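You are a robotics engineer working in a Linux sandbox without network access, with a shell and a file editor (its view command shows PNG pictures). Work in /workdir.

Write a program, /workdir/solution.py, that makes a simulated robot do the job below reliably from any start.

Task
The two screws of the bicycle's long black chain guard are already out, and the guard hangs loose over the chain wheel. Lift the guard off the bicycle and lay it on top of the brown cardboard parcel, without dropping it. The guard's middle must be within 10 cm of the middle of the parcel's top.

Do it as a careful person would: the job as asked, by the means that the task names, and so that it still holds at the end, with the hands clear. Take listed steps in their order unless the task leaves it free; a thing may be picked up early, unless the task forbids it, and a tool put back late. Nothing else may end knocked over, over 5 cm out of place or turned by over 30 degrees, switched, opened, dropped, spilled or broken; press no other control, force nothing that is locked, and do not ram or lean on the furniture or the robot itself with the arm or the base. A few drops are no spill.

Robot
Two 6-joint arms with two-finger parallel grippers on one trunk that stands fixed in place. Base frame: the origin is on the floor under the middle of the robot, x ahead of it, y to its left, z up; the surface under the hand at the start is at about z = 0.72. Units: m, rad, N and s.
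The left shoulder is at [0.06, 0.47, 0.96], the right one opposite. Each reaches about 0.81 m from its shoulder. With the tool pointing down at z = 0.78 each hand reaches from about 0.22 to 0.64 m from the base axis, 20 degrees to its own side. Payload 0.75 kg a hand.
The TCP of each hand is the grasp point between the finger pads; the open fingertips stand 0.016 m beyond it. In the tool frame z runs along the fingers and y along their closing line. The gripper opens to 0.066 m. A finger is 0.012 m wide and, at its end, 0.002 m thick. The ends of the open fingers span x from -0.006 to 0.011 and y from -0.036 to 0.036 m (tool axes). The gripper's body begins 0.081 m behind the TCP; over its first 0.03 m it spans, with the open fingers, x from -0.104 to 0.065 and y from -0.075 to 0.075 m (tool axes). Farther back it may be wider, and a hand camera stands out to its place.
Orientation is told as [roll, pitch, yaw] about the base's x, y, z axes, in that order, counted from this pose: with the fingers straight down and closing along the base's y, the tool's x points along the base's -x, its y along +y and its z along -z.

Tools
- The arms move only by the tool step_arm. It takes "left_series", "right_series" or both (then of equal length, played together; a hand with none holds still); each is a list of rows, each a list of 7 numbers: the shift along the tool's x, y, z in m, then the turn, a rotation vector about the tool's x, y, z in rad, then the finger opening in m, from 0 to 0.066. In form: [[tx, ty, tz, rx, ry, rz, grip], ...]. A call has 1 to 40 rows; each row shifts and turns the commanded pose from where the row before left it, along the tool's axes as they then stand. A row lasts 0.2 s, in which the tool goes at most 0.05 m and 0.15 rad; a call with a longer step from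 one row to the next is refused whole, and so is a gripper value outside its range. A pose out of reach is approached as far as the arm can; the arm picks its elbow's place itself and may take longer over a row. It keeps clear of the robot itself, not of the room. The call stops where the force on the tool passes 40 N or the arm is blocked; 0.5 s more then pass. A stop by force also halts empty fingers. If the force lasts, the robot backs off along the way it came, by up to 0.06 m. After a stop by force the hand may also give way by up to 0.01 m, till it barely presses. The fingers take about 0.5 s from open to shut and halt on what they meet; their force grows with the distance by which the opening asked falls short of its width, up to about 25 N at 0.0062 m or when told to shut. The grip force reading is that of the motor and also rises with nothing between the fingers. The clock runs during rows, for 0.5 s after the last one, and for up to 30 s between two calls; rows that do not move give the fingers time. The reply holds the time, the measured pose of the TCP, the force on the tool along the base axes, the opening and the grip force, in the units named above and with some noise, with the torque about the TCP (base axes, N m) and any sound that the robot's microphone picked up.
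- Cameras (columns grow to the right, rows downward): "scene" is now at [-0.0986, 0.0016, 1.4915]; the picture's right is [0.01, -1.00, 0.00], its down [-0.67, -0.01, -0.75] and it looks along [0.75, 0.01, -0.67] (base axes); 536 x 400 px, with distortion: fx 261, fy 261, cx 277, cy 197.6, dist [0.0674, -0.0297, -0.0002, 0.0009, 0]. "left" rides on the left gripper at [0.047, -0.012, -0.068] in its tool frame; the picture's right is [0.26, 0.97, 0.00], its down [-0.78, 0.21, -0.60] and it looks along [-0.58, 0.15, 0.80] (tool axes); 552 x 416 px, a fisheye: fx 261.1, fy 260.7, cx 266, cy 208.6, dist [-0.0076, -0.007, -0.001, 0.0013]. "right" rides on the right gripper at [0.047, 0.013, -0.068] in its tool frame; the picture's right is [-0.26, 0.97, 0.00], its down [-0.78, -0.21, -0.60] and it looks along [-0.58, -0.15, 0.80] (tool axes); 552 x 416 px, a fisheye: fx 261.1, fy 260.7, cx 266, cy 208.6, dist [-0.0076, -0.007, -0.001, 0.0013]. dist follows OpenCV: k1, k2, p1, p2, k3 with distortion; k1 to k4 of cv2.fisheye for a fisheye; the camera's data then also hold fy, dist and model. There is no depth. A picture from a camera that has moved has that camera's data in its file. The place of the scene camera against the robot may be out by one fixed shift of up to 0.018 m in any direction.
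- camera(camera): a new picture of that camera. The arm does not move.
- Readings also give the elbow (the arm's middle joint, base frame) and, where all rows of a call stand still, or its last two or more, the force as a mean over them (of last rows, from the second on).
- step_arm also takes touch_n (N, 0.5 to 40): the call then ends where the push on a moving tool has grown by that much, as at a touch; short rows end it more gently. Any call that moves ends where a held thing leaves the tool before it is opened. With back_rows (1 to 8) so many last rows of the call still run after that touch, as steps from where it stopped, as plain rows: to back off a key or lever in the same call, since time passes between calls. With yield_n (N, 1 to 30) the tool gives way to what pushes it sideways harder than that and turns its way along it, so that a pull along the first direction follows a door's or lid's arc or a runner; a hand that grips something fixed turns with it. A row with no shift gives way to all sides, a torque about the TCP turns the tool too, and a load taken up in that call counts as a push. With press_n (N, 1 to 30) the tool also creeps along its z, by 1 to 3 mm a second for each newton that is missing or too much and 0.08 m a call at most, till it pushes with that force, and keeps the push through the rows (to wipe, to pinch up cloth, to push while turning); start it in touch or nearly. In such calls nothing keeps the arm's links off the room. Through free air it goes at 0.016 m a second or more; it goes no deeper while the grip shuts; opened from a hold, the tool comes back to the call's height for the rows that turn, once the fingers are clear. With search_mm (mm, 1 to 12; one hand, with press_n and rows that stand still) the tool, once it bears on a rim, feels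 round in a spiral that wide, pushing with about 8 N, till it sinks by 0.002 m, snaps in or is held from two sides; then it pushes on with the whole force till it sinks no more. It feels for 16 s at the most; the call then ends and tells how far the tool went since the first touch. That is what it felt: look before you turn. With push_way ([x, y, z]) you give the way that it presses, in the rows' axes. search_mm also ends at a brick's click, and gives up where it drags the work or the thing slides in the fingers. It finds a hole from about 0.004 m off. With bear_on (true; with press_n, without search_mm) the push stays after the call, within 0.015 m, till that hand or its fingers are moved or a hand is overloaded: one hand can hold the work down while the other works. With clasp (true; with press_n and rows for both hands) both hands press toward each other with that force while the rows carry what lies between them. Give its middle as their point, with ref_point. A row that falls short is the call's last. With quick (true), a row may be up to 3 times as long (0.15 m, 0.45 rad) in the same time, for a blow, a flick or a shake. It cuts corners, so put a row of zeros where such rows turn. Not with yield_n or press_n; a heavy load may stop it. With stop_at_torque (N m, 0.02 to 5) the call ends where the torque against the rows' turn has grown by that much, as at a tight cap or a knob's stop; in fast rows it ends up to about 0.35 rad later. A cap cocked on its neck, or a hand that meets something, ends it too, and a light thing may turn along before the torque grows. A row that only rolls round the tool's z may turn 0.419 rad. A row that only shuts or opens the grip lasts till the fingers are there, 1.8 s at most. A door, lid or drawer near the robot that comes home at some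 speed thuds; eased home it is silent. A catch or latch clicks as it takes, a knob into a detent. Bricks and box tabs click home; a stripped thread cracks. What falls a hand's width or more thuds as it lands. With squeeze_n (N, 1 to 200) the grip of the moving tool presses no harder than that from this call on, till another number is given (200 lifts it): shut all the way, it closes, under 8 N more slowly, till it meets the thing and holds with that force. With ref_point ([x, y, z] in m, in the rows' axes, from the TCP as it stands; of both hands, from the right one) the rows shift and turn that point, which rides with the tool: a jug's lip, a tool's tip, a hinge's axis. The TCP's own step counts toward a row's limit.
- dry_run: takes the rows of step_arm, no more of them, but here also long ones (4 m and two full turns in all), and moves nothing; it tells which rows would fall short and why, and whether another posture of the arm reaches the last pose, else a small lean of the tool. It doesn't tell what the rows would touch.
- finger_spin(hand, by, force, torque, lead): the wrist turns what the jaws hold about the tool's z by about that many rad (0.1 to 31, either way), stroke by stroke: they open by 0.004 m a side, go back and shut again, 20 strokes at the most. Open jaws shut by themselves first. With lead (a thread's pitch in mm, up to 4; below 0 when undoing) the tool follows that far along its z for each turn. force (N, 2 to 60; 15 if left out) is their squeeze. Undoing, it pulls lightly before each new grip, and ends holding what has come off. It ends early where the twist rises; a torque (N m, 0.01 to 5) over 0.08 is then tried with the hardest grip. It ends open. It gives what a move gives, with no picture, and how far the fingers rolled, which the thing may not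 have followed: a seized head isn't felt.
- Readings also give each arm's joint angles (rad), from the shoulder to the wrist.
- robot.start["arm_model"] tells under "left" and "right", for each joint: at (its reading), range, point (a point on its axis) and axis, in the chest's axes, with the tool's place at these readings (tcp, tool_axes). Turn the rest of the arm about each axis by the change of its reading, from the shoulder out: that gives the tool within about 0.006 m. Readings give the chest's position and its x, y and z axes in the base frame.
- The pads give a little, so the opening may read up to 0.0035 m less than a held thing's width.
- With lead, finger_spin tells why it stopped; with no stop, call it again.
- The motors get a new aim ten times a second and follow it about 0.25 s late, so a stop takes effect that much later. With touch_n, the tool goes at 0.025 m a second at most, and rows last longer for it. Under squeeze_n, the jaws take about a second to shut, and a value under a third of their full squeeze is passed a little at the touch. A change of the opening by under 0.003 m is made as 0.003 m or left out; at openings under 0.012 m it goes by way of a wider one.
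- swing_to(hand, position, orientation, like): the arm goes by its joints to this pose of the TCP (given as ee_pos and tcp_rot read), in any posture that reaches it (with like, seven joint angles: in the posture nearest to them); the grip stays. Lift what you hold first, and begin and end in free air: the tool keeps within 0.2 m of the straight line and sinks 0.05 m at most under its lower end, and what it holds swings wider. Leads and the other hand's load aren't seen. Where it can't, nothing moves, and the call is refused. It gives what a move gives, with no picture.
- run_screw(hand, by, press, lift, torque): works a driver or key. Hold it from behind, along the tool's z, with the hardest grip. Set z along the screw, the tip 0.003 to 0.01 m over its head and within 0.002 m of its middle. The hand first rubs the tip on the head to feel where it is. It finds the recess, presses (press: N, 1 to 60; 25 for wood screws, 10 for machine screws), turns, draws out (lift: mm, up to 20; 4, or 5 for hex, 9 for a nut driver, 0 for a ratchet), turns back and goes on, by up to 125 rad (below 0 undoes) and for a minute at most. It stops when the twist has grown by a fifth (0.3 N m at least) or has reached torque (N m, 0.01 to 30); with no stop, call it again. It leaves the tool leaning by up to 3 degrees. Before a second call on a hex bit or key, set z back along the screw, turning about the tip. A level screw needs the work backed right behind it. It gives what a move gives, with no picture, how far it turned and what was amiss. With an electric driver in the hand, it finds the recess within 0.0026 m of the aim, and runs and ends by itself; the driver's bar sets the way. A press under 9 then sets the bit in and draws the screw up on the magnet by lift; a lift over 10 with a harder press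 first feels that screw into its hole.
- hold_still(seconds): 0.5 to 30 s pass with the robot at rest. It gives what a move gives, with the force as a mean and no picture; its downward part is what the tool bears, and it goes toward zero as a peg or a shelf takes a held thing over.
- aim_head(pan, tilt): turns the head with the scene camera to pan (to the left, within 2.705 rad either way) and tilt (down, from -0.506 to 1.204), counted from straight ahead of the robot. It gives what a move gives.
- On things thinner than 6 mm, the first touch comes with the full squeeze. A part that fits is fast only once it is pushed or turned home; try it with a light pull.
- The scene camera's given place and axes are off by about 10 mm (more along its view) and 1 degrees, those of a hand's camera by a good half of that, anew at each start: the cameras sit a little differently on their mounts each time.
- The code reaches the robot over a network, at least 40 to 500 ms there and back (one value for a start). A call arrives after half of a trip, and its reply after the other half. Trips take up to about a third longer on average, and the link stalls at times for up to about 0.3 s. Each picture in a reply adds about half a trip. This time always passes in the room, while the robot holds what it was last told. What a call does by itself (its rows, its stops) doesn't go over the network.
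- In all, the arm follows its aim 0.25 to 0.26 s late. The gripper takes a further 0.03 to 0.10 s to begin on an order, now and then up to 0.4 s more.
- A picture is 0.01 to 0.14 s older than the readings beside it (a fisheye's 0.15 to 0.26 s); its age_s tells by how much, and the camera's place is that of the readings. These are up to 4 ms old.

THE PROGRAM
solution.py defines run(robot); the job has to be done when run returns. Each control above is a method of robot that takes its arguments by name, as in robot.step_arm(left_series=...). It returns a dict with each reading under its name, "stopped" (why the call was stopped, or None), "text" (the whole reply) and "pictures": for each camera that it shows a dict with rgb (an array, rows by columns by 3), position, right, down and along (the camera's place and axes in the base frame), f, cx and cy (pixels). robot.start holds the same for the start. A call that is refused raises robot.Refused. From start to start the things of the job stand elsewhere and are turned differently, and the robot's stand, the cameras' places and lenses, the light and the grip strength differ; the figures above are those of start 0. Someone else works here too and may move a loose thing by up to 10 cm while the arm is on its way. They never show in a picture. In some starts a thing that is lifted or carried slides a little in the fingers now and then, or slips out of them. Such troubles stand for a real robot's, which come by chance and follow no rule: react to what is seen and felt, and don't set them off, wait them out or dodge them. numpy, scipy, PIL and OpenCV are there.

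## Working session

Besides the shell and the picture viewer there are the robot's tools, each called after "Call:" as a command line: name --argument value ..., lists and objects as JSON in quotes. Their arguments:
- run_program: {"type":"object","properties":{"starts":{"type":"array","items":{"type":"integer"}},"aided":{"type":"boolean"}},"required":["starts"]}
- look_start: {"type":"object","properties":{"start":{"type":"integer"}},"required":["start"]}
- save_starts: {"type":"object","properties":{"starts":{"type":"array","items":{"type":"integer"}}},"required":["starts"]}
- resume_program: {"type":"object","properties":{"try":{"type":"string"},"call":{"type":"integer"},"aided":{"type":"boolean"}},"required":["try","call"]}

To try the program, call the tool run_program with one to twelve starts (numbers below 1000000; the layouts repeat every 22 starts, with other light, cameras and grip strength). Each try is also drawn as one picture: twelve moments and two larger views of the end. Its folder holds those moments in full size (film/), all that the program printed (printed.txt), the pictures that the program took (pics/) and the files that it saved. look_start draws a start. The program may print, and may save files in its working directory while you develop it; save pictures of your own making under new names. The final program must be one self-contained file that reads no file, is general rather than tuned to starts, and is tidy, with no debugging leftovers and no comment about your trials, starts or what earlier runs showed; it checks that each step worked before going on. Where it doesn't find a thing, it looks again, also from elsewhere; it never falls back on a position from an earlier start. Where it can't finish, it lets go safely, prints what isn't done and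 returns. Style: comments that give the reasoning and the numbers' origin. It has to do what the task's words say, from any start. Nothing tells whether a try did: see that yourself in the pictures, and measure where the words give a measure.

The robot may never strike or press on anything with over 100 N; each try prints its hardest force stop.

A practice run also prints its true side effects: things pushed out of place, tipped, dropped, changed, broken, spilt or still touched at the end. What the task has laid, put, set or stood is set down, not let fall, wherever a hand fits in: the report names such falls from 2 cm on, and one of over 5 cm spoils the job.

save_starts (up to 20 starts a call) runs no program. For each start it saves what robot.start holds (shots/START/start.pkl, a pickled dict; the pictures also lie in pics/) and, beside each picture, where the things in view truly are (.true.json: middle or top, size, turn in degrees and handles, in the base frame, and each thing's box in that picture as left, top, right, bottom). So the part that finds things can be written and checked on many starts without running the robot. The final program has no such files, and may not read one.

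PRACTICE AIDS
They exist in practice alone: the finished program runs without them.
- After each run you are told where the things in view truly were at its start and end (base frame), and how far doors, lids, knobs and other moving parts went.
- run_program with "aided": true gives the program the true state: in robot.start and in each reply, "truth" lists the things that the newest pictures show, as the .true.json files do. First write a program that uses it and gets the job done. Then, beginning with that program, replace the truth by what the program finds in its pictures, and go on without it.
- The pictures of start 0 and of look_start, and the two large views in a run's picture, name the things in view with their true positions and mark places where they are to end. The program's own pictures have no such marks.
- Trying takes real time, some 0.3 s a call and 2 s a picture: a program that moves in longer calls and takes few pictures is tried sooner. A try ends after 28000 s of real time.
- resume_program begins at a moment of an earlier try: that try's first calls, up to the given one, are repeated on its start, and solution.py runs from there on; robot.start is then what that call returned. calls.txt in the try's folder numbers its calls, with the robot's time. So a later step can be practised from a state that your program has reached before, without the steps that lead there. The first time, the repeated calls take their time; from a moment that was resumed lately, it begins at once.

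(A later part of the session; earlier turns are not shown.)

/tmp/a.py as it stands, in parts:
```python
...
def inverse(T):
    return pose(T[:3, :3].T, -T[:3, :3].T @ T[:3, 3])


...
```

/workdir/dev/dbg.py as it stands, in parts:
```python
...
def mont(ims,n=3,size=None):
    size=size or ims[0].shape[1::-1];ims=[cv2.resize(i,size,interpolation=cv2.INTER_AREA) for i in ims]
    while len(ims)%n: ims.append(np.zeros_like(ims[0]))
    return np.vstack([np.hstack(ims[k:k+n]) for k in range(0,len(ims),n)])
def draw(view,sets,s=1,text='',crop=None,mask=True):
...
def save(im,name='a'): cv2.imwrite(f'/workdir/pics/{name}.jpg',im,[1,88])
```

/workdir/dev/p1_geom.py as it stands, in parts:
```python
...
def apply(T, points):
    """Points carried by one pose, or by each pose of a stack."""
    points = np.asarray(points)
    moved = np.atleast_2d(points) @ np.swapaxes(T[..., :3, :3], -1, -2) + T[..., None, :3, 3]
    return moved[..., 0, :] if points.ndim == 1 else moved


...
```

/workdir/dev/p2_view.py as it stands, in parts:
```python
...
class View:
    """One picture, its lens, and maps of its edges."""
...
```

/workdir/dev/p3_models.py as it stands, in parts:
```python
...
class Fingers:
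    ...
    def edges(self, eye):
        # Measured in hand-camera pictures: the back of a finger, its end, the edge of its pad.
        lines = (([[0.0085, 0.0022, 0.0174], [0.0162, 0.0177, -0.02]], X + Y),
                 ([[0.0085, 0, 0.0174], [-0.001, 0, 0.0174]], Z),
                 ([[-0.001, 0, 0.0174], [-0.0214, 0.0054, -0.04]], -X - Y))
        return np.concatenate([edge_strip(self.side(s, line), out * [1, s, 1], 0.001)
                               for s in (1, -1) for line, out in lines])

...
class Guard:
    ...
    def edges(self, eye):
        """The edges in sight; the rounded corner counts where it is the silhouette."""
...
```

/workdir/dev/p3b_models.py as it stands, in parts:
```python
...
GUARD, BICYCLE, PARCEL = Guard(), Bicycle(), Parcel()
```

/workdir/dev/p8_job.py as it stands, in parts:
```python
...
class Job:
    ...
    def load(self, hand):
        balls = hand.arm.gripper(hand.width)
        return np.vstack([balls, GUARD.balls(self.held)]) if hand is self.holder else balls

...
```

```bash
cd /workdir/dev; cat p4_arm.py p5_find.py p6_hand.py
```

```text
# ---------------------------------------------------------------- arms

class Arm:
    """Kinematics and bulk of one arm with its wrist bent one way (`bend` is 1 or -1).

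    Lengths and limits are those of robot.start["arm_model"], the limits less about 0.1 rad.
    """

    UPPER, FORE, HAND = np.array([0.0596, 0, 0.3]), 0.3, 0.2
    LOW = np.array([-2.6, -1.7, 0.45, -2.95, -1.75, -2.95])
    HIGH = np.array([2.6, 1.18, 3.0, 2.95, 2.12, 2.95])
    STRAIGHT = 0.2                  # with less bend than this the wrist cannot follow tool rows
    # Rail, motor, wrist and the two cameras: (x, y, z, radius) in the tool frame.
    BODY = np.array([[0, y, -0.09, 0.023] for y in (-0.056, -0.028, 0, 0.028, 0.056)]
                    + [[0, 0, -0.12, 0.04], [0, 0, -0.16, 0.04], [0, 0, -0.2, 0.045],
                       [-0.05, 0, -0.105, 0.028], [-0.085, 0, -0.12, 0.034], [0.05, 0, -0.077, 0.022]])
    FINGER = np.array([[0.004, 0.002, 0.012, 0.005], [0.002, 0.006, -0.001, 0.008],
                       [0, 0.01, -0.016, 0.012], [0, 0.015, -0.036, 0.017], [0, 0.017, -0.06, 0.02]])

    def __init__(self, side, bend=1):
        self.sign, self.bend = -1 if side == "left" else 1, bend
        self.shoulder = np.array([0.06, -0.47 * self.sign, 0.96])
        self.low, self.high = self.LOW.copy(), self.HIGH.copy()
        (self.low if bend > 0 else self.high)[4] = bend * self.STRAIGHT

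    def links(self, q):
        """Tool pose and elbow at one set of joint angles, or at a stack."""
        q = np.moveaxis(np.asarray(q), -1, 0)
        R = about(self.sign * Z, q[0]) @ about(Y, q[1])
        elbow = self.shoulder + R @ self.UPPER
        R = R @ about(Y, q[2])
        wrist = elbow + self.FORE * R[..., 2]
        R = R @ about(self.sign * Z, q[3]) @ about(Y, q[4]) @ about(self.sign * Z, q[5])
        return pose(R, wrist + self.HAND * R[..., 2]), elbow

    def solve(self, T):
        """Joint angles for one tool pose or a stack; NaN where it is out of reach."""
        upper, lean = np.linalg.norm(self.UPPER), np.arctan2(self.UPPER[0], self.UPPER[2])
        x, y, z = np.moveaxis(T[..., :3, 3] - self.HAND * T[..., :3, 2] - self.shoulder, -1, 0)
        fold = (x * x + y * y + z * z - upper ** 2 - self.FORE ** 2) / (2 * upper * self.FORE)
        fold, waist = np.arccos(np.clip(fold, -1, 1)), np.arctan2(y, x)
        rise = (np.arctan2(np.hypot(x, y), z)
                - np.arctan2(self.FORE * np.sin(fold), upper + self.FORE * np.cos(fold)))
        W = self.bend * np.swapaxes(about(Z, waist) @ about(Y, rise + fold), -1, -2) @ T[..., :3, :3]
        q = np.stack([self.sign * waist, rise - lean, fold + lean,
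                      self.sign * np.arctan2(W[..., 1, 2], W[..., 0, 2]),
                      self.bend * np.arccos(np.clip(self.bend * W[..., 2, 2], -1, 1)),
                      self.sign * np.arctan2(W[..., 2, 1], -W[..., 2, 0])], -1)
        return np.where(((q > self.low) & (q < self.high)).all(-1, keepdims=True), q, np.nan)

    def strain(self, q):
        """A cost for joints near their ends, where no room is left for corrections."""
        left = np.minimum(q - self.low, self.high - q) / [0.2, 0.2, 0.5, 0.3, 0.35, 0.3]
        return np.nan_to_num((np.clip(1 - left, 0, 1) ** 2).sum(-1), nan=np.inf)

    def gripper(self, opening):
        """Balls (x, y, z, radius) that cover the hand, in the tool frame."""
        finger = self.FINGER + [0, opening / 2, 0, 0]
        return np.vstack([finger, finger * [1, -1, 1, 1], self.BODY])

    def balls(self, q, load):
        """Centres and radii of the balls of `load` (tool frame) and of the two long links."""
        T, elbow = self.links(q)
        wrist = T[..., :3, 3] - self.HAND * T[..., :3, 2]
        share = np.linspace(0, 1, 8)[1:, None]
        fore = wrist[..., None, :] + share * (elbow - wrist)[..., None, :]
        upper = elbow[..., None, :] + share[:5] * (self.shoulder - elbow)[..., None, :]
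        return (np.concatenate([apply(T, load[:, :3]), fore, upper], -2),
                np.r_[load[:, 3], np.full(12, 0.042)])


def box_gap(points, T, half):
    """Signed distance of points from a box about the pose T."""
    out = np.abs((points - T[:3, 3]) @ T[:3, :3]) - half
    return np.linalg.norm(np.maximum(out, 0), axis=-1) + np.minimum(out.max(-1), 0)


class Room:
    """What an arm has to keep clear of: balls, boxes and the counter."""

    # The robot's own shoulder plate, and its neck with the head.
    TRUNK = [(pose(position=[-0.02, 0, 0.8]), np.array([0.19, 0.58, 0.11])),
             (pose(position=[-0.14, 0, 1.25]), np.array([0.08, 0.08, 0.33]))]

    def __init__(self, balls, boxes=()):
        self.radii, self.tree = balls[:, 3], cKDTree(balls[:, :3])
        self.boxes = self.TRUNK + list(boxes)

    def gap(self, points):
        far, index = self.tree.query(points, distance_upper_bound=0.2)
        gap = np.minimum(far - np.append(self.radii, 0)[index], points[..., 2] - TABLE)
        return np.minimum.reduce([gap] + [box_gap(points, *box) for box in self.boxes])

    def clearance(self, arm, q, load):
        """The least gap of the arm and its load to the room, for a stack of joint angles."""
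        gap, reached = np.full(q.shape[:-1], -np.inf), ~np.isnan(q[..., 0])
        if reached.any():
            centres, radii = arm.balls(q[reached], load)
            # What the hand holds must also keep off the arm's own links.
            own = np.linalg.norm(centres[:, :-12, None] - centres[:, None, -10:], axis=-1).min(-1)
            gap[reached] = np.minimum((self.gap(centres) - radii).min(-1),
                                      (own - radii[:-12] - 0.02).min(-1))
        return gap


def between(a, b, step=0.03):
    """Joint angles from a to b, both included, at most `step` rad apart."""
    return np.linspace(a, b, int(np.abs(b - a).max() / step) + 2)


def find_way(arm, room, load, start, goal, margin=0.035):
    """Corners of a joint path that keeps `margin` from the room, or None (RRT-connect).

    The margin covers the cameras' and the arm's errors, some 15 mm each. Near an end that is
    itself closer than that, the path only has to draw away from things as it leaves the end.
    """
    ends = np.array([start, goal])
    tools, tight = arm.links(ends)[0][:, :3, 3], room.clearance(arm, ends, load)

    def free(q):
        away = np.linalg.norm(arm.links(q)[0][:, None, :3, 3] - tools, axis=-1)
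        needed = np.minimum(margin, (tight - 0.003 + 0.2 * away).min(1))
        return room.clearance(arm, q, load) >= needed

    def grow(tree, aim):
        near = min(tree, key=lambda path: np.abs(path[-1] - aim) @ [3, 3, 2, 1, 1, 0.7])
        line = between(near[-1], aim)
        reached = np.append(free(line), False).argmin()
        if reached < 2:
            return None
        tree.append(near + [line[reached - 1 if reached == len(line) else reached // 2]])
        return tree[-1]

    if free(between(start, goal)).all():
        return [start, goal]
    chance, trees, found = np.random.default_rng(0), ([[start]], [[goal]]), []
    for attempt in range(600):
        side = attempt % 2
        aim = start + chance.random() * (goal - start) + chance.normal(size=6) * chance.uniform(0.1, 0.9)
        one = grow(trees[side], np.clip(aim, np.minimum(arm.low, ends.min(0)), np.maximum(arm.high, ends.max(0))))
        other = one and grow(trees[1 - side], one[-1])
        if other and np.allclose(one[-1], other[-1]):
            path = (one + other[-2::-1])[::1 - 2 * side]
            found.append(np.vstack([between(a, b, 0.2)[:-1] for a, b in zip(path, path[1:])] + [goal]))
            if len(found) == 4:
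                break
    if not found:
        return None
    rest = min(found, key=lambda path: np.abs(np.diff(path, axis=0)).sum())
    way = [start]
    while len(rest) > 1:                        # cut every corner that can be cut
        last = next(i for i in range(len(rest) - 1, 0, -1) if i == 1 or free(between(rest[0], rest[i])).all())
        way.append(rest[last])
        rest = rest[last:]
    return way


# ---------------------------------------------------------------- finding things

def standing(xs, ys, yaws, T=np.eye(4)):
    """All poses that T takes when it is turned about the vertical and shifted over a grid."""
    x, y, yaw = (grid.ravel() for grid in np.meshgrid(xs, ys, yaws))
    return pose(about(Z, yaw), np.column_stack([x, y, 0 * x])) @ T


def upright(T, height):
    """T set level at this height."""
    return pose(turn(np.arctan2(T[1, 0], T[0, 0]) * Z), [*T[:2, 3], height])


def leaders(poses, merits, count, apart):
    """The best poses, leaving out those within `apart` (m) of a better one."""
    marks, merits, best = apply(poses, np.array([[-0.2, 0, 0], [0.2, 0, 0]])), merits.copy(), []
    for _ in range(count):
        i = merits.argmax()
        best.append(poses[i])
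        merits[np.linalg.norm(marks - marks[i], axis=-1).max(1) < apart] = -np.inf
    return best


def sampled(view, chart, poses, points):
    """Mean of a chart over a model's points, for each of many poses."""
    return np.concatenate([chart[view.cell(view.project(apply(part, points)))].mean(1)
                           for part in np.array_split(poses, len(poses) // 4000 + 1)])


def dark_streaks(view, width):
    """1 where the picture is much darker than its surroundings within `width` px."""
    disc = cv2.getStructuringElement(cv2.MORPH_ELLIPSE, (width, width))
    around = cv2.morphologyEx(view.grey, cv2.MORPH_CLOSE, disc)
    return np.clip(3 * (1 - view.grey / (around + 0.05)) - 0.9, 0, 1) * (view.grey < 0.45)


def find_bicycle(view):
    """The bicycle's pose, from its dark tubes and tyres; None if nothing fits."""
    streaks = dark_streaks(view, 27)
    chart = np.where(view.usable, cv2.GaussianBlur(streaks, (0, 0), 5), 0.15)
    poses = standing(np.arange(0.3, 1.1, 0.04), np.arange(-0.9, 0.9, 0.03), np.radians(np.arange(-170, -9, 4)))
    fits = [align(view, BICYCLE, T, [0.03, 0.03, 0.012, 0.015, 0.015, 0.05], Bicycle.CRANK, swarm=1200)
            for T in leaders(poses, sampled(view, chart, poses, BICYCLE.spine), 3, 0.08)]
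    T, support = max(fits, key=lambda fit: fit[1])
    if support < 0.35:
        return None
    # It stands level; a tilt in the fit is the camera's, so only the crank's place is kept.
    return upright(pose(T[:3, :3], apply(T, Bicycle.CRANK)), 0)


def find_parcel(view):
    """The pose of the parcel's top: the box that covers most cardboard and least counter."""
    count, _, boxes, middles = cv2.connectedComponentsWithStats((view.cardboard > 0.5).astype(np.uint8))
    worth = (view.cardboard - (1 - view.cardboard) * np.clip((view.grey - 0.4) * 5, 0, 1)) * view.usable
    worth = np.ascontiguousarray(worth[::2, ::2], np.float32)

    def cover(corners):
        mask = np.zeros(worth.shape, np.uint8)
        cv2.fillConvexPoly(mask, cv2.convexHull(np.int32(np.clip(corners, -999, 999) * 4)), 1, shift=3)
        return cv2.mean(worth, mask)[0] * cv2.countNonZero(mask)

    best, most = None, 0
    for blob in 1 + np.argsort(-boxes[1:, 4])[:2]:
        ray = view.rays(middles[blob])[0]
        if ray[2] > -0.2:
            continue
        x, y, _ = view.eye + ray * (TABLE + 0.7 * Parcel.HEIGHT - view.eye[2]) / ray[2]
        near = np.arange(-0.1, 0.101, 0.02)
        poses = standing(x + near, y + near, np.radians(np.arange(0, 180, 12)),
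                         pose(position=(TABLE + Parcel.HEIGHT) * Z))
        merits = [cover(corners) for corners in view.project(apply(poses, PARCEL.corners))]
        if max(merits) > most:
            best, most = poses[np.argmax(merits)], max(merits)
    if best is None:
        return None
    T, support = align(view, PARCEL, best, [0.015, 0.015, 0.005, 0.015, 0.015, 0.1], swarm=1000)
    return upright(T, TABLE + Parcel.HEIGHT) if support > 0.45 else None


def find_guard(view, bicycle, parcel):
    """The guard's pose: on the bicycle, or else lying on the parcel or the counter; or None."""
    T, support = align(view, GUARD, bicycle @ Bicycle.HANGING, [0.012] * 3 + [0.06, 0.04, 0.04], swarm=1200)
    if support > 0.6:
        return T
    # The bicycle's own tubes are as dark as the guard, so they count for little.
    tubes = np.zeros(view.grey.shape, np.uint8)
    for u, v in view.project(BICYCLE.balls(bicycle)[:, :3]):
        cv2.circle(tubes, (int(u), int(v)), 5, 1, -1)
    dark = cv2.GaussianBlur(dark_streaks(view, 45), (0, 0), 2)
    inside = np.where(view.usable, np.where(tubes, 0.4 * dark, dark), 0.3)
    outside = dark * view.usable * (1 - tubes)
    fringe = np.vstack([GUARD.sheet[::12, 0] + 0.025 * GUARD.sheet[::12, 2] * [1, 1, 0],
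                        GUARD.bend[::12, 0] + 0.03 * GUARD.bend[::12, 2]])
    fringe = fringe[[cv2.pointPolygonTest(GUARD.plate, tuple(p[:2]), True) < -0.01 for p in fringe]]
    spots = standing(np.arange(0.16, 1, 0.02), np.arange(-0.9, 0.9, 0.02), [0])
    fits = [(T, support)]
    for height in TABLE + np.array([0.015, 0.09, Parcel.HEIGHT + 0.02]):
        places = shifted(spots, height * Z)
        places = places[inside[view.cell(view.project(places[:, :3, 3]))] > 0.35]
        turns = np.concatenate([standing([0], [0], np.radians(np.arange(0, 360, 6)),
                                         pose(about(X, roll)) @ pose(position=-Guard.WEIGHT))
                                for roll in (0, np.pi)])
        poses = (places[:, None] @ turns).reshape(-1, 4, 4)
        if len(poses):
            merits = sampled(view, inside, poses, GUARD.inside[::2])
            poses = poses[np.argsort(-merits)[:8000]]
            merits = np.sort(merits)[::-1][:8000] - 0.7 * sampled(view, outside, poses, fringe)
            fits += [align(view, GUARD, T, [0.02, 0.02, 0.02, 0.25, 0.15, 0.08], swarm=1000)
                     for T in leaders(poses, merits, 3, 0.05)]
    T, support = max(fits, key=lambda fit: fit[1])
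    return T if support > 0.5 else None


# ---------------------------------------------------------------- moving a hand

class Setback(Exception):
    """A step did not work out; the job looks again and goes on from what it then sees."""


class Hand:
    """One arm with its gripper and camera, moved by joint paths that are sent as tool rows."""

    # Friction lets each joint's command swing this far (rad) before the joint turns back;
    # measured in free air. At the shoulder that is 2 cm at the tool, so it is fed forward.
    PLAY = np.array([0.004, 0.036, 0.011, 0.003, 0.006, 0.003])
    FAST, STEADY, SLOW = 0.035, 0.02, 0.005     # m per row: empty, carrying, near things
    OPEN = 0.066

    def __init__(self, robot, side):
        self.robot, self.side, self.arms = robot, side, [Arm(side, 1), Arm(side, -1)]
        self.read(robot.start)
        self.aim, self.opening = self.tool, self.width
        self.bias, self.slack = np.zeros(6), np.zeros(6)
        # The camera sits up to 12 mm off its stated place; the fingers in view show where.
        view = View(robot.start["pictures"][side])
        self.stated = view.place = inverse(self.tool) @ view.place
        fingers, support = align(view, Fingers(self.width), np.eye(4),
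                                 [0.005, 0.004, 0.005, 0.006, 0.006, 0.006], view.eye, swarm=800)
        self.mount = inverse(fingers) @ self.stated if support > 0.5 else self.stated

    def read(self, reply):
        turned = Rotation.from_euler("xyz", reply[self.side + "_tcp_rot"]).as_matrix()
        self.tool = pose(turned @ DOWN, reply[self.side + "_ee_pos"])
        self.q = np.delete(np.array(reply[self.side + "_joint angles"], float), 2)   # 2 is a dummy
        self.arm, self.width = self.arms[int(self.q[4] < 0)], reply[self.side + "_grip_width"]
        self.reply = reply

    def send(self, aims, **options):
        """Commands these tool poses, a row each. Returns why the robot stopped, or None."""
        rows, at = [], self.aim
        for aim in aims:
            step = inverse(at) @ aim
            spin, shift = turn_of(step[:3, :3]), step[:3, 3]
            parts = int(max(np.linalg.norm(shift) / 0.049, np.linalg.norm(spin) / 0.149)) + 1
            rows += [[*map(float, shift @ turn(spin * i / parts) / parts), *map(float, spin / parts),
                      float(self.opening)] for i in range(parts)]
            at = aim
        for first in range(0, len(rows), 40):
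            self.read(self.robot.step_arm(**{self.side + "_series": rows[first:first + 40]}, **options))
            if self.reply["stopped"]:
                # A stop makes the measured pose the commanded one.
                self.aim, self.bias, self.slack = self.tool, np.zeros(6), np.zeros(6)
                return self.reply["stopped"]
        self.aim = at
        return None

    def swing(self, q):
        """Goes to nearby joint angles by the joints, as a nearly straight wrist needs it."""
        aim = self.arm.links(q + self.bias)[0]
        angles = Rotation.from_matrix(aim[:3, :3] @ DOWN).as_euler("xyz")
        self.read(self.robot.swing_to(hand=self.side, position=aim[:3, 3].tolist(), orientation=angles.tolist(),
                                      like=np.insert(q, 2, 0).tolist()))
        self.aim, self.slack = self.tool if self.reply["stopped"] else aim, np.zeros(6)
        return self.reply["stopped"]

    def travel(self, corners, pace):
        """Like follow, for a path on which the wrist may pass from one bend to the other."""
        path = np.vstack([between(a, b) for a, b in zip(corners, corners[1:])])
        straight = np.abs(path[:, 4]) < 0.95 * Arm.STRAIGHT
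        for run in np.split(np.arange(len(path)), np.flatnonzero(np.diff(straight)) + 1):
            if straight[run[0]]:
                stopped = self.swing(path[min(run[-1] + 2, len(path) - 1)])
            else:
                stopped = self.follow(path[run[min(2, len(run) - 1):]], pace)
            if stopped:
                return stopped
        return None

    def follow(self, corners, pace, **options):
        """Runs a joint path from here, easing in and out. Returns why it stopped, or None."""
        before, corners = self.q, [self.q, *corners]
        path = np.vstack([between(a, b, 0.01) for a, b in zip(corners, corners[1:])])
        tools = self.arm.links(path)[0]
        spins = Rotation.from_matrix(np.swapaxes(tools[:-1, :3, :3], 1, 2) @ tools[1:, :3, :3]).magnitude()
        # A turn counts as the sweep of the guard's ends, 0.25 m from the fingers.
        run = np.r_[0, np.cumsum(np.maximum(np.linalg.norm(np.diff(tools[:, :3, 3], axis=0), axis=1),
                                            0.25 * spins) + 1e-9)]
        ticks = np.arange(int(run[-1] / pace) + 2 + 2 * (run[-1] > 0.04))
        speed = np.minimum(np.minimum(ticks + 1, ticks[::-1] + 1) / 3, 1)
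        marks = np.cumsum(speed) * run[-1] / speed.sum()
        aims, last = [], before
        for q in np.column_stack([np.interp(marks, run, joint) for joint in path.T]):
            sense = np.clip((q - last) / 0.002, -1, 1)
            self.slack = np.clip(self.slack + sense * self.PLAY, -self.PLAY / 2, self.PLAY / 2)
            aims.append(self.arm.links(q + self.bias + self.slack)[0])
            last = q
        stopped = self.send(aims, **options)
        if not stopped:
            # What is left is sag under the load; the cap keeps a blocked hand to some 25 N.
            self.bias = np.clip(self.bias + 0.8 * (last - self.q), -0.045, 0.045)
        return stopped

    def slide(self, goal, pace, **options):
        """Moves the tool straight to a pose. Returns why it stopped, or None."""
        step = inverse(self.tool) @ goal
        shares = np.linspace(0, 1, int(np.linalg.norm(step[:3, 3]) / 0.02) + 2)[1:, None]
        way = self.arm.solve(nudged(self.tool, shares * np.r_[step[:3, 3], turn_of(step[:3, :3])], np.zeros(3)))
        if np.isnan(way).any() or np.abs(np.diff([self.q, *way], axis=0)).max() > 1.0:
            return "out of reach"
        return self.follow(way, pace, **options)

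    def settle(self, goal, within=0.002):
        """Like slide, and repeated for as long as that brings the readings nearer."""
        before = np.inf
        while True:
            stopped = self.slide(goal, self.SLOW)
            short = np.linalg.norm(self.tool[:3, 3] - goal[:3, 3])
            if stopped or not within < short < 0.75 * before:
                return stopped
            before = short

    def grip(self, opening, squeeze=200):
        self.opening = opening
        return self.send([self.aim] * 4, squeeze_n=squeeze)

    def look(self):
        """A hand-camera picture, placed by the calibrated mount, with the fingers masked."""
        self.read(self.robot.hold_still(seconds=0.5))       # the picture is up to 0.26 s old
        view = View(self.robot.camera(camera=self.side)["pictures"][self.side])
        view.place = self.tool @ self.mount
        for part in Fingers(self.width).hulls():
            view.hide(apply(self.tool, part), 5)
        return view
```

```bash
cd /workdir/dev; cat p7_plan.py p8_job.py dbgrun.py e13.py vm.py data.py dbg.py bk.py tp.py
```

```text
# ---------------------------------------------------------------- choosing grasps and places

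def fingers_at(tip, way, line):
    """Both tool poses whose fingers end at `tip`, point this way and close along this line."""
    # The middle of the fingers' ends lies at x = 0.003, z = 0.017 in the tool frame.
    return [pose(axes(way, side * np.asarray(line)), tip) @ pose(position=[-0.003, 0, -0.017])
            for side in (1, -1)]


class Grasps:
    """A family of grasps in the guard's frame. Rows: cost, tools before and after closing."""

    def __init__(self, opening, widths, rolls, rows):
        self.opening, self.widths = opening, widths     # going in, and the range once it holds
        self.rolls = np.radians(rolls)                  # at which it lays the guard down
        costs, before, after = zip(*rows)
        self.costs, self.tools = np.repeat(costs, len(before[0])), np.concatenate(before)
        self.held = inverse(np.concatenate(after))


def edge_grasps():
    """One finger on the face and one on the flange's rim, from the flange's side.

    On the bicycle the only room for the inner finger is at x = 0.04, between the chain stay
    and the chain wheel, and only with the hand tilted well off the chain. The camera has to
    look towards the nose: the plain tail does not show where along the guard the hand is.
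    """
    rows = []
    for tilt in np.radians([22, 25, 29, 33]):
        for lean in np.radians(np.arange(-60, 41, 4)):
            square = np.array([np.sin(lean), -np.cos(lean), 0])
            way = np.cos(tilt) * square - np.sin(tilt) * Z
            line = -np.cos(tilt) * Z - np.sin(tilt) * np.minimum(square, 0)
            # The inner finger passes the rim at 7 mm and reaches 17 mm beyond it.
            depth = 0.017 / np.cos(lean) ** 0.3
            tip = [0.04, Guard.TOP, Guard.RIM] + axes(way, line) @ [0, -0.022, depth]
            rows.append((((tilt - 0.44) / 0.15) ** 2 + ((lean - 0.2) / 0.8) ** 2, fingers_at(tip, way, line)[:1],
                         fingers_at([0.04, Guard.TOP, 0] + depth * square, square, -Z)[:1]))
    return Grasps(0.058, (0.024, 0.048), [25, 30, 35, 40], rows)


def flange_grasps():
    """The flange pinched from the hollow side, 20 of its 30 mm deep."""
    rows = []
    for x in np.arange(-0.02, 0.08, 0.015):
        for lean in np.radians(np.arange(-48, 49, 12)):
            tools = fingers_at([x, Guard.TOP - 0.001, Guard.RIM + 0.02], [np.tan(lean), 0, 1], Y)
            rows.append((((x - Guard.WEIGHT[0]) / 0.05) ** 2 + (lean / 0.9) ** 2, tools, tools))
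    return Grasps(0.034, (-0.001, 0.008), [180], rows)


EDGE, FLANGE = edge_grasps(), flange_grasps()
STANDOFF, HOVER = 0.11, 0.06        # from here the hand camera sees fingers and goal together


def tight(gap, least, ample):
    """A cost for clearance: none from `ample` on, 2 at `least`, and endless below that."""
    return np.where(gap < least, np.inf, 2 * np.clip((ample - gap) / (ample - least), 0, 1) ** 2)


def effort(start, joints):
    """A cost for the way between two postures."""
    return 0.2 * np.abs(joints - start).sum(-1) + 0.3 * (joints[..., 4] * start[..., 4] < 0)


def rate_grasps(arm, room, guard, family):
    """The cost of each grasp of a family for this arm, with its straight way in."""
    tools = guard @ family.tools
    q = arm.solve(np.stack([backed(tools, by) for by in (0, STANDOFF / 2, STANDOFF)]))
    gap = room.clearance(arm, q, Arm.BODY).min(0)
    smooth = np.abs(np.diff(q, axis=0)).max((0, 2)) < 0.9
    return np.where(smooth, family.costs + 2 * arm.strain(q).max(0) + tight(gap, -0.008, 0.02), np.inf)


def resting_poses(family, held, opening):
    """Poses of the guard, in the parcel's frame, at which it or a finger just meets the top.

    Face down it lies flat. Face up it rests like a roof on rim and belly, 22 degrees aslant;
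    a hand at the flange needs more slant, for its rail to clear the box. The cost is mainly
    the distance from the middle, and how far the guard still has to sink when it is let go.
    """
    fingers = apply(inverse(held), np.vstack(Fingers(opening).hulls()))
    points, spots, poses, costs = np.vstack([GUARD.body, fingers]), np.arange(-0.04, 0.041, 0.02), [], []
    for roll in family.rolls:
        T = standing(spots, spots, np.radians(np.arange(0, 360, 12)), pose(about(X, roll)))
        at = apply(T, points)
        T[:, 2, 3] = -np.where((np.abs(at[..., :2]) < Parcel.HALF).all(-1), at[..., 2], 1).min(1)
        height = apply(T, Guard.WEIGHT)[:, 2]
        cost = ((T[:, :2, 3] ** 2).sum(1) / 0.04 ** 2 + (height / 0.025) ** 2 + 0.5 * T[:, 1, 0] ** 2)
        poses.append(T[height < 0.032])
        costs.append(cost[height < 0.032])
    return np.concatenate(poses), np.concatenate(costs)


def leaving(tool, family):
    """Tool poses on the way out from a guard that has been laid down; the fingers open first.

    With the edge grasp the rim lies on the lower pad, which would drag the guard along. So
    that finger stays put while the other opens, tips up to 50 degrees, steeper than the rim
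    can cling, and then slides out level.
    """
    if family is not EDGE:
        return np.stack([tool, backed(tool, 0.02), backed(tool, 0.05)])
    up = tool[..., :3, 1] * np.sign(tool[..., 2:3, 1])
    tip = apply(tool, np.array([0.003, 0, 0.017])) - 0.015 * up
    opened = shifted(tool, (family.opening / 2 - 0.015) * up)
    R = turn(unit(np.cross(Z, up)) * (np.radians(50) - np.arccos(up[..., 2:])))
    tipped = pose(R, tip - (R @ tip[..., None])[..., 0]) @ opened
    return np.stack([opened, tipped, shifted(tipped, -0.035 * unit(up * [1, 1, 0]))])


def rate_places(arm, room, parcel, family, held, opening):
    """Joint angles that lay the guard on the parcel, and their costs. The room lacks the parcel."""
    poses, costs = resting_poses(family, held, opening)
    tools = parcel @ poses @ inverse(held)
    q = arm.solve(np.concatenate([[shifted(tools, HOVER * Z), tools], leaving(tools, family)]))
    body = (box_gap(apply(tools, Arm.BODY[:, :3]), *PARCEL.box(parcel)) - Arm.BODY[:, 3]).min(1)
    costs = costs + 2 * arm.strain(q).max(0) + tight(body, 0, 0.015)
    good = np.isfinite(costs) & (np.abs(np.diff(q, axis=0)).max((0, 2)) < 0.9)
    gap = np.minimum(room.clearance(arm, q[:2, good], np.vstack([Arm.BODY, GUARD.balls(held)])).min(0),
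                     room.clearance(arm, q[-1, good], Arm.BODY))
    return q[1, good], costs[good] + tight(gap, 0.01, 0.05)


def rate_meetings(giver, taker, room, held, opening, onward):
    """Ways to pass the guard in mid-air: rows (cost, giver's joints, number of the grasp).

    `onward` gives, for a grasp, the cost and the joints of the taker's best place.
    """
    chance, count = np.random.default_rng(0), 12000
    guards = pose(Rotation.random(count, chance).as_matrix(),
                  chance.uniform([0.25, -0.2, 0.98], [0.5, 0.2, 1.3], (count, 3)))
    q = giver.arm.solve(np.stack([guards @ inverse(held), backed(guards @ inverse(held), 0.05)]))
    costs = 2 * giver.arm.strain(q).max(0) + 0.25 * np.abs(q[0] - giver.q).sum(1)
    good = np.argsort(costs)[:min(1500, np.isfinite(costs).sum())]
    gap = room.clearance(giver.arm, q[0, good], np.vstack([Arm.BODY, GUARD.balls(held)]))
    guards, q, costs = guards[good], q[0, good], costs[good] + tight(gap, 0.035, 0.07)
    ours, theirs, rows = giver.arm.gripper(opening), taker.arm.gripper(FLANGE.opening), []
    for number, tool in enumerate(FLANGE.tools):
        apart = np.linalg.norm(apply(held @ tool, theirs[:, :3])[:, None] - ours[:, :3], axis=-1)
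        cost = FLANGE.costs[number] + tight((apart - theirs[:, 3:] - ours[:, 3]).min(), 0.005, 0.03)
        if cost > 3:
            continue
        later, there = onward(tool)
        reach = taker.arm.solve(np.stack([guards @ tool, backed(guards @ tool, STANDOFF)]))
        total = (costs + cost + later + 2 * taker.arm.strain(reach).max(0)
                 + 0.25 * np.abs(reach[0] - there).sum(1))
        best = np.argsort(total)[:20]
        total = total[best] + tight(room.clearance(taker.arm, reach[:, best], Arm.BODY).min(0), 0.035, 0.07)
        rows += [(c, q[i], number) for c, i in zip(total, best) if np.isfinite(c)]
    return sorted(rows, key=lambda row: row[0])


# ---------------------------------------------------------------- the job

class Job:
    """What is known of the scene, and the steps that change it."""

    HEAD = np.array([-0.1, 0, 1.49])
    # How far a pose may be out (m, rad): as the head sees it, and as a hand camera last did.
    ROUGH, FINE = [0.012] * 3 + [0.05] * 3, [0.006] * 3 + [0.02] * 3

    def __init__(self, robot):
        self.robot = robot
        self.hands = [Hand(robot, side) for side in HANDS]
        self.bicycle = self.parcel = self.guard = None
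        self.holder = self.held = None          # the hand with the guard; its pose in that hand

    def other(self, hand):
        return self.hands[hand is self.hands[0]]

    def load(self, hand):
        balls = hand.arm.gripper(hand.width)
        return np.vstack([balls, GUARD.balls(self.held)]) if hand is self.holder else balls

    def bulk(self, hand):
        return np.column_stack(hand.arm.balls(hand.q, self.load(hand)))

    def room(self, hand, parcel=True, guard=False, other=True):
        balls = [BICYCLE.balls(self.bicycle)]
        balls += [self.bulk(self.other(hand))] if other else []
        balls += [GUARD.balls(self.guard)] if guard and not self.holder else []
        return Room(np.vstack(balls), [PARCEL.box(self.parcel)] if parcel else [])

    def hangs(self):
        """Whether the guard is upright at the chain wheel."""
        there = inverse(self.bicycle @ Bicycle.HANGING) @ self.guard
        return np.linalg.norm(there[:3, 3]) < 0.08 and there[1, 1] > 0.8

    # ---- looking

    def overview(self, towards=None):
        """A head-camera picture with the robot itself masked."""
        if towards is not None:
            x, y, z = towards - self.HEAD
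            self.robot.aim_head(pan=float(np.arctan2(y, x)), tilt=float(min(np.arctan2(-z, np.hypot(x, y)), 1.1)))
        view = View(self.robot.camera(camera="scene")["pictures"]["scene"])
        for hand in self.hands:
            view.hide_balls(self.bulk(hand) + [0, 0, 0, 0.015])
        view.hide(np.array([[x, y, 0.9] for x in (0.02, 0.17) for y in np.linspace(-0.58, 0.58, 9)]), 3)
        return view

    def close_view(self, hand):
        view = hand.look()
        other = self.other(hand)
        view.hide_balls(np.column_stack(other.arm.balls(other.q, other.arm.gripper(other.width))) + [0, 0, 0, 0.004])
        return view

    def survey(self):
        """Finds the bicycle, the parcel and the loose guard, turning the head if need be."""
        parcel = guard = None
        for towards in (None, [0.55, 0, 0.9], [0.45, -0.4, 0.9], [0.45, 0.4, 0.9]):
            view = self.overview(None if towards is None else np.array(towards))
            if self.bicycle is None:
                self.bicycle = find_bicycle(view)
            parcel = find_parcel(view) if parcel is None else parcel
            if self.bicycle is not None and parcel is not None:
                guard = find_guard(view, self.bicycle, parcel)
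            if guard is not None:
                self.parcel, self.guard = parcel, guard
                return
        raise Setback("the bicycle, the parcel or the guard is not to be seen")

    def check_hold(self):
        """Measures where the guard sits in the fingers. Returns the picture."""
        hand = self.holder
        view = self.close_view(hand)
        for doubt in ([0.004] * 3 + [0.06] * 3, [0.012] * 3 + [0.2] * 3):
            seen, support = align(view, GUARD, hand.tool @ self.held, doubt, inverse(self.held)[:3, 3])
            DBG.fit('hold', hand, view, seen, support)
            if support > 0.62:
                self.held = inverse(hand.tool) @ seen
                return view
        self.holder = None
        raise Setback("the guard is no longer in the hand")

    # ---- moving

    def travel(self, hand, arm, goal, room):
        """Takes a hand round the obstacles to a tool pose, with the wrist bent as in `arm`."""
        joints = arm.solve(goal)
        way = None if np.isnan(joints).any() else find_way(arm, room, self.load(hand), hand.q, joints)
        if way is None:
            raise Setback("there is no free way for the arm")
        pass
        self.expect(hand.travel(way, Hand.STEADY if hand is self.holder else Hand.FAST))

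    def expect(self, stopped):
        if stopped:
            raise Setback("the arm stopped: " + stopped)

    def grasp(self, hand, arm, family, number):
        """Closes in on the guard under the hand camera's eye and takes hold of it."""
        hand.grip(family.opening)
        self.travel(hand, arm, backed(self.guard @ family.tools[number], STANDOFF), self.room(hand, guard=True))
        for doubt, distance in ((self.ROUGH, 0.04), (self.FINE, 0)):
            view = self.close_view(hand)
            seen, support = align(view, GUARD, self.guard, doubt, family.tools[number][:3, 3])
            DBG.fit('grasp', hand, view, seen, support)
            if support < 0.5:
                raise Setback("the guard is not where the hand expected it")
            self.guard = seen
            self.expect(hand.settle(backed(seen @ family.tools[number], distance)))
        hand.grip(0)
        DBG.say('width', hand.width)
        if not family.widths[0] < hand.width < family.widths[1]:
            raise Setback("the fingers missed the guard")

    def places(self, hand, family, held, width, start):
        """Rows (cost, arm, joints): the best way to lay the guard down for each wrist bend."""
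        rows = []
        for arm in hand.arms:
            joints, costs = rate_places(arm, self.room(hand, parcel=False), self.parcel, family, held, width)
            costs = costs + effort(start, joints)
            if np.isfinite(costs).any():
                rows.append((costs.min(), arm, joints[costs.argmin()]))
        return sorted(rows, key=lambda row: row[0])

    def pick(self):
        options = []
        for hand in self.hands:
            room = self.room(hand, guard=True)
            for arm, family in product(hand.arms, [EDGE] if self.hangs() else [FLANGE]):
                joints = arm.solve(self.guard @ family.tools)
                costs = rate_grasps(arm, room, self.guard, family) + 0.5 * effort(hand.q, joints)
                number = np.nan_to_num(costs, nan=np.inf).argmin()
                if np.isfinite(costs[number]):
                    later = [row[0] for row in self.places(hand, family, family.held[number], 0.03, joints[number])]
                    options.append((costs[number] + 0.5 * min(later + [6]), hand, arm, family, number))
        if not options:
            raise Setback("no hand can get at the guard")
        _, hand, arm, family, number = min(options, key=lambda option: option[0])
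        DBG.say('pick', hand.side, arm.bend, number, np.round([o[0] for o in options], 1))
        hangs = self.hangs()
        self.grasp(hand, arm, family, number)
        self.holder, self.family, self.held = hand, family, family.held[number]
        if hangs:
            self.unhook(hand)
        else:
            self.expect(hand.slide(shifted(hand.tool, 0.05 * Z), Hand.SLOW))

    def unhook(self, hand):
        """Lifts the guard off the crank's boss and out from behind the crank."""
        roll, out, yaw = DBG.variant([(12, .005, 2), (8, .005, 2), (12, .002, 4), (16, .005, 2)])
        tipped = nudged(self.guard, [0, 0.003, out, np.radians(roll), 0, 0], np.array([0.15, -0.035, Guard.FACE]))
        tipped = nudged(tipped, [0, 0, 0, 0, -np.radians(yaw), 0], np.array([0.04, 0, 0]))
        face, start = tipped[:3, 2], tipped @ inverse(self.held)
        up, away = unit(Z - face[2] * face), -self.bicycle[:3, 1]
        for shift in (0 * up, 0.015 * up, 0.03 * up, 0.055 * up, 0.06 * up + 0.06 * away):
            goal = shifted(start, shift)
            stopped = hand.slide(goal, Hand.SLOW)
            DBG.step(self, hand, goal, stopped)

    def lay(self):
        hand = self.holder
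        self.check_hold()
        parcel = find_parcel(self.overview(self.parcel[:3, 3]))
        self.parcel = self.parcel if parcel is None else parcel
        places = self.places(hand, self.family, self.held, hand.width, hand.q)
        if not places:
            raise Setback("needs handover")
        cost, arm, joints = places[0]
        DBG.place(self, arm.links(joints)[0], cost)
        self.travel(hand, arm, shifted(arm.links(joints)[0], HOVER * Z), self.room(hand))
        view = self.check_hold()
        view.hide_balls(GUARD.balls(hand.tool @ self.held) + [0, 0, 0, 0.008])
        seen, support = align(view, PARCEL, self.parcel, [0.015, 0.015, 0.008, 0.05, 0.05, 0.06], apply(inverse(self.parcel), hand.tool[:3, 3]))
        DBG.fit('parcel', hand, view, seen, support, 'parcel')
        if support > 0.5:
            self.parcel = seen
        cost, arm, joints = self.places(hand, self.family, self.held, hand.width, joints)[0]
        goal = arm.links(joints)[0]
        DBG.place(self, goal, cost)
        self.travel(hand, arm, shifted(goal, 0.04 * Z), self.room(hand))
        self.expect(hand.settle(shifted(goal, 0.025 * Z)))
        DBG.step(self, hand, goal, hand.slide(shifted(goal, -0.004 * Z), Hand.SLOW))
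        self.guard, self.holder = hand.tool @ self.held, None
        hand.opening = self.family.opening
        for goal in leaving(hand.tool, self.family):
            DBG.step(self, hand, goal, hand.slide(goal, Hand.SLOW))
        hand.slide(shifted(hand.tool, 0.1 * Z), Hand.STEADY)


def run(robot):
    job = Job(robot)
    try:
        job.survey()
        job.pick()
        job.lay()
    except Setback as why:
        print(why)
import pickle
class DBG:
    LOG=[]
    @staticmethod
    def say(*a): print(*[str(x)[:110] for x in a])
    @staticmethod
    def fit(tag,hand,v,N,s,m='guard'):
        DBG.LOG.append((tag,v.lens,v.place,v.usable,N,m));pickle.dump(DBG.LOG,open('log.pkl','wb'))
        o=f'[{len(DBG.LOG)-1}] {tag} {s:.2f}'
        if m=='guard' and hand:
            I=inverse(hand.tool)@N;T=inverse(I)
            o+=f' tcp{np.round(1000*T[:3,3]).astype(int)} z{np.round(T[:3,2],2)} w{hand.width}'
        else: o+=f' {np.round(N[:3,3],3)} tilt{np.degrees(np.arccos(N[2,2])):.0f}'
        print(o)
    @staticmethod
    def place(job,T,c):
        g=inverse(job.parcel)@T@job.held;print(f'place c{c:.1f} at{np.round(1000*g[:3,3]).astype(int)} roll{np.degrees(np.arccos(g[2,2])):.0f} yaw{np.degrees(np.arctan2(g[1,0],g[0,0])):.0f}')
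    @staticmethod
    def truth(job):
        if 'truth' in job.robot.start:
            g={t['name']:t for t in job.robot.camera(camera='scene')['truth']}.get('chain guard',{});print('   truth',g.get('centre'),g.get('yaw'),g.get('tilt'),g.get('foot_top_z'))
    @staticmethod
    def variant(V):
        import os,re
        k=int(re.findall(r'start(\d+)',os.getcwd())[-1])//22;print('variant',V[k%len(V)]);return V[k%len(V)]
    @staticmethod
    def step(job,hand,goal,stopped):
        o=f" {stopped[:60] if stopped else ''}{np.round(1000*(hand.tool[:3,3]-goal[:3,3])).astype(int)} {np.round(np.degrees(turn_of(hand.tool[:3,:3]@goal[:3,:3].T))).astype(int)} w{hand.width*1000:.0f}"
        if 'truth' in job.robot.start:
            t={t['name']:t for t in job.robot.camera(camera='scene')['truth']};g=t.get('chain guard')
            if g: o+=f" {np.round(1000*np.array(g['centre'])).astype(int)} {g['yaw']:.0f} {g['tilt']} {g['foot_top_z']} cr{t.get('pedal crank',{}).get('now')}"
        print(o)
def run(robot):
    job=Job(robot);job.survey();best=[]
    for hand in job.hands:
        for arm in hand.arms:
            c=rate_grasps(arm,job.room(hand,guard=True),job.guard,EDGE)+.5*np.nan_to_num(effort(hand.q,arm.solve(job.guard@EDGE.tools)));best.append((c.min(),hand,arm,c.argmin()))
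    c,hand,arm,k=min(best,key=lambda r:r[0]);A=EDGE.tools[k];T=job.guard@A;hand.grip(.058);print(hand.side,arm.bend,k)
    first=True
    for y,z in ((-.12,-.08),(-.06,-.09),(0,-.11),(0,-.055)):
        goal=T@pose(position=[0,y,z])
        if first: job.travel(hand,arm,goal,job.room(hand,guard=True));first=False
        else: print(hand.settle(goal),end=' ')
        v=job.close_view(hand);DBG.LOG.append((hand.tool,v.lens,v.place,v.usable,job.guard,'guard',job.bicycle,A))
    pickle.dump(DBG.LOG,open('log.pkl','wb'))
from data import *
import sys,glob
ims=[]
for a in sys.argv[1:]:
    r,s,idx=a.split(':');L=pickle.load(open(f'../runs/{int(r):03d}_start{s}/log.pkl','rb'))
    for i in map(int,idx.split(',')):
        h,lens,place,us,N=L[i][:5];v=View(lens);v.place=place;m=L[i][5] if len(L[i])>5 else 'guard';m={'guard':GUARD,'parcel':PARCEL,'bike':BICYCLE}[m]
        ims.append(draw(v,[(apply(N,m.edges(apply(inverse(N),v.eye))[::2,0]),(0,255,0))] if N is not None else [],mask=False,text=f'{s}:{i} {h}'))
save(mont(ims,min(3,len(ims)),(520,392)))
from dbg import *
globals().update(load('p1_geom.py','p2_view.py','p3_models.py','p3b_models.py','p4_arm.py','p5_find.py','p6_hand.py','p7_plan.py'))
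from fing import mount
MOUNT={h:mount(h) for h in HANDS}
def gpose(tilt=106,yaw=-92,exz=.418,c=(.605,.323,1.022)):
    ex=np.r_[np.sqrt(1-exz**2)*np.array([np.cos(np.radians(yaw)),np.sin(np.radians(yaw))]),exz]
    h=unit(np.cross(ex,[0,0,1]));u=np.cross(h,ex);s=np.cos(np.radians(tilt))/u[2];ez=h*np.sqrt(1-s*s)+u*s
    return pose(np.c_[ex,np.cross(ez,ex),ez],c)
def calib(start,h):
    v=View(pickle.load(open(f'../shots/{start}/start.pkl','rb'))['pictures'][h]);v.place=MOUNT[h]
    T,s=align(v,Fingers(.066),np.eye(4),[.005,.004,.005,.006,.006,.006],v.eye,swarm=800);return inverse(T)@MOUNT[h]
def handview(p,h,M,w=.066):
    v=View(p);tool=v.place@inverse(MOUNT[h]);v.place=tool@M;v.tool=tool
    for P in Fingers(w).hulls(): v.hide(apply(tool,P),5)
    return v
def pics(run): return [(c,p) for r in pickle.load(open(f'../runs/{run}/log.pkl','rb')) for c,p in r['pictures'].items()]
import pickle,cv2,numpy as np
def load(*parts):
    ns={}
    for p in parts: exec(compile(open('/workdir/dev/'+p).read(),p,'exec'),ns)
    return ns
def gam(im,g=.55): return (255*(im/255.)**g).astype(np.uint8)
def mont(ims,n=3,size=None):
    size=size or ims[0].shape[1::-1];ims=[cv2.resize(i,size,interpolation=cv2.INTER_AREA) for i in ims]
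    while len(ims)%n: ims.append(np.zeros_like(ims[0]))
    return np.vstack([np.hstack(ims[k:k+n]) for k in range(0,len(ims),n)])
def draw(view,sets,s=1,text='',crop=None,mask=True):
    im=gam(np.asarray(view.lens['rgb'])[...,::-1]).copy()
    if mask: im[view.usable==0]=im[view.usable==0]//2+np.uint8([60,0,0])
    im=cv2.resize(im,None,fx=s,fy=s,interpolation=cv2.INTER_CUBIC)
    for P,c in sets:
        for u in (view.project(P)+.5)*s-.5:
            if abs(u).max()<5000: cv2.circle(im,(int(u[0]*8),int(u[1]*8)),5,c,-1,cv2.LINE_AA,3)
    if crop is not None:
        c,w,h=crop;im=cv2.getRectSubPix(im,(int(w*s),int(h*s)),tuple(map(float,np.array(c)*s)))
    cv2.putText(im,text,(4,16),0,.5,(0,0,0),3);cv2.putText(im,text,(4,16),0,.5,(0,255,255),1)
    return im
def save(im,name='a'): cv2.imwrite(f'/workdir/pics/{name}.jpg',im,[1,88])
from data import *
import json,sys
def truth(s):
    T={t['name']:t for c in ('left','right','scene') for t in json.load(open(f'../shots/{s}/pics/000_{c}.true.json'))['things']}
    return T
def bikepose(s):
    t=truth(s)
    if s%22==8: y=np.array([.7071,-.7071,0]);x=np.cross(y,Z);return pose(np.c_[x,y,Z],np.array([.493,-.494,0])+.013*y)
    for n,o,sg in (('rear wheel',(-.5,0),1),('rear sprocket',(-.5,0),1),('pedal crank',(0,0),1),('right pedal',(-.135,0),1)):
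        if n in t:
            y=unit(t[n]['axis']);x=np.cross(y,Z);return pose(np.c_[x,y,Z],np.array(t[n]['pivot'])*[1,1,0]-o[0]*x)
    print(s,t.keys())
def ring(c,axis,r,a0=0,a1=360,n=24):
    axis=unit(axis);u=unit(np.cross(axis,Z));v=np.cross(u,axis);a=np.radians(np.linspace(a0,a1,n+1))[:,None]
    return np.array(c)+r*(np.cos(a)*u+np.sin(a)*v)
def scene(s): return View(pickle.load(open(f'../shots/{s}/start.pkl','rb'))['pictures']['scene'])
if __name__=='__main__':
    ims=[]
    for s in (19,8,7,5):
        v=scene(s);B=bikepose(s);im=draw(v,[],s=1.6,mask=False)
        for x in np.arange(-.9,1.01,.1):
            P=v.project(apply(B,np.c_[np.full(20,x),np.zeros(20),np.linspace(.8,1.7,20)]))*1.6
            cv2.polylines(im,[np.int32(P)],False,(0,200,0) if abs(round(x*10))%5 else (0,0,255),1,cv2.LINE_AA)
        for z in np.arange(.8,1.71,.1):
            P=v.project(apply(B,np.c_[np.linspace(-.9,1,20),np.zeros(20),np.full(20,z)]))*1.6
            cv2.polylines(im,[np.int32(P)],False,(0,200,0) if abs(round(z*10))%5 else (0,0,255),1,cv2.LINE_AA)
        ims.append(im)
    save(mont(ims,2))
from bk import *
import time
np.set_printoptions(linewidth=200,suppress=True,precision=1)
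def desc(T):
    z=T[:3,2];return f'th{np.degrees(np.arcsin(-z[2])):.0f} ph{np.degrees(np.arctan2(z[0],-z[1])):.0f}'
for s in map(int,sys.argv[1:]):
    B=bikepose(s);t=truth(s)['parcel'];P=pose(about(Z,np.radians(t['yaw'])),[*t['centre'][:2],.87]);G=B@Bicycle.HANGING
    bb=BICYCLE.balls(B);room=Room(np.vstack([bb,GUARD.balls(G)]),[PARCEL.box(P)]);bare=Room(bb)
    for h in HANDS:
      o=''
      for b in (1,-1):
        a=Arm(h,b);c=rate_grasps(a,room,G,EDGE);k=c.argmin()
        if np.isfinite(c[k]): o+=f' {desc(EDGE.tools[k])} c{c[k]:.1f} {a.solve(G@EDGE.tools[k])[2:]}';I=EDGE.held[k]
      if o:
       for b in (1,-1):
        a=Arm(h,b);q,pc=rate_places(a,bare,P,I,.03)
        if len(pc) and np.isfinite(pc.min()):
            j=pc.argmin();g=a.links(q[j])[0]@I;o+=f' | c{pc[j]:.1f} off{1000*np.linalg.norm(g[:2,3]-P[:2,3]):.0f} roll{np.degrees(np.arccos(np.clip(g[2,2],-1,1))):.0f} {q[j][2:]}'
       print(s,h,o)
```

View /workdir/start0/pics/000_scene.png

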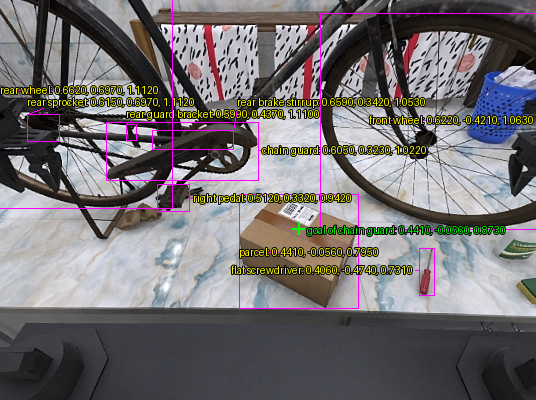

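```bash
cd /workdir/dev; cat > vm.py <<'EOF'
from data import *
import sys,glob
ims=[]
for a in sys.argv[1:]:
    r,s,idx=a.split(':');L=pickle.load(open(f'../runs/{int(r):03d}_start{s}/log.pkl','rb'))
    for i in map(int,idx.split(',')):
        h,lens,place,us,N=L[i][:5];v=View(lens);v.place=place;m=L[i][5] if len(L[i])>5 else 'guard';m={'guard':GUARD,'parcel':PARCEL,'bike':BICYCLE}[m]
        ims.append(draw(v,[(apply(N,m.edges(apply(inverse(N),v.eye))[::2,0]),(0,255,0))] if N is not None else [],mask=False,text=f'{s}:{i} {h if isinstance(h,str) else ""}'))
save(mont(ims,min(3,len(ims)),(520,392)))
EOF
python3 vm.py 20:3:0,1,2 20:15:0,1,2; ls ../runs | tail -30
```

```text
009_start0
010_start8
011_start0
012_start3
012_start9
013_start0
014_start0
015_start12
016_start0
016_start110
016_start22
016_start44
016_start66
016_start88
017_start0
017_start6
018_start0
018_start6
019_start22
019_start50
019_start6
019_start66
020_start1
020_start15
020_start22
020_start3
020_start5
020_start50
020_start66
020_start7
```

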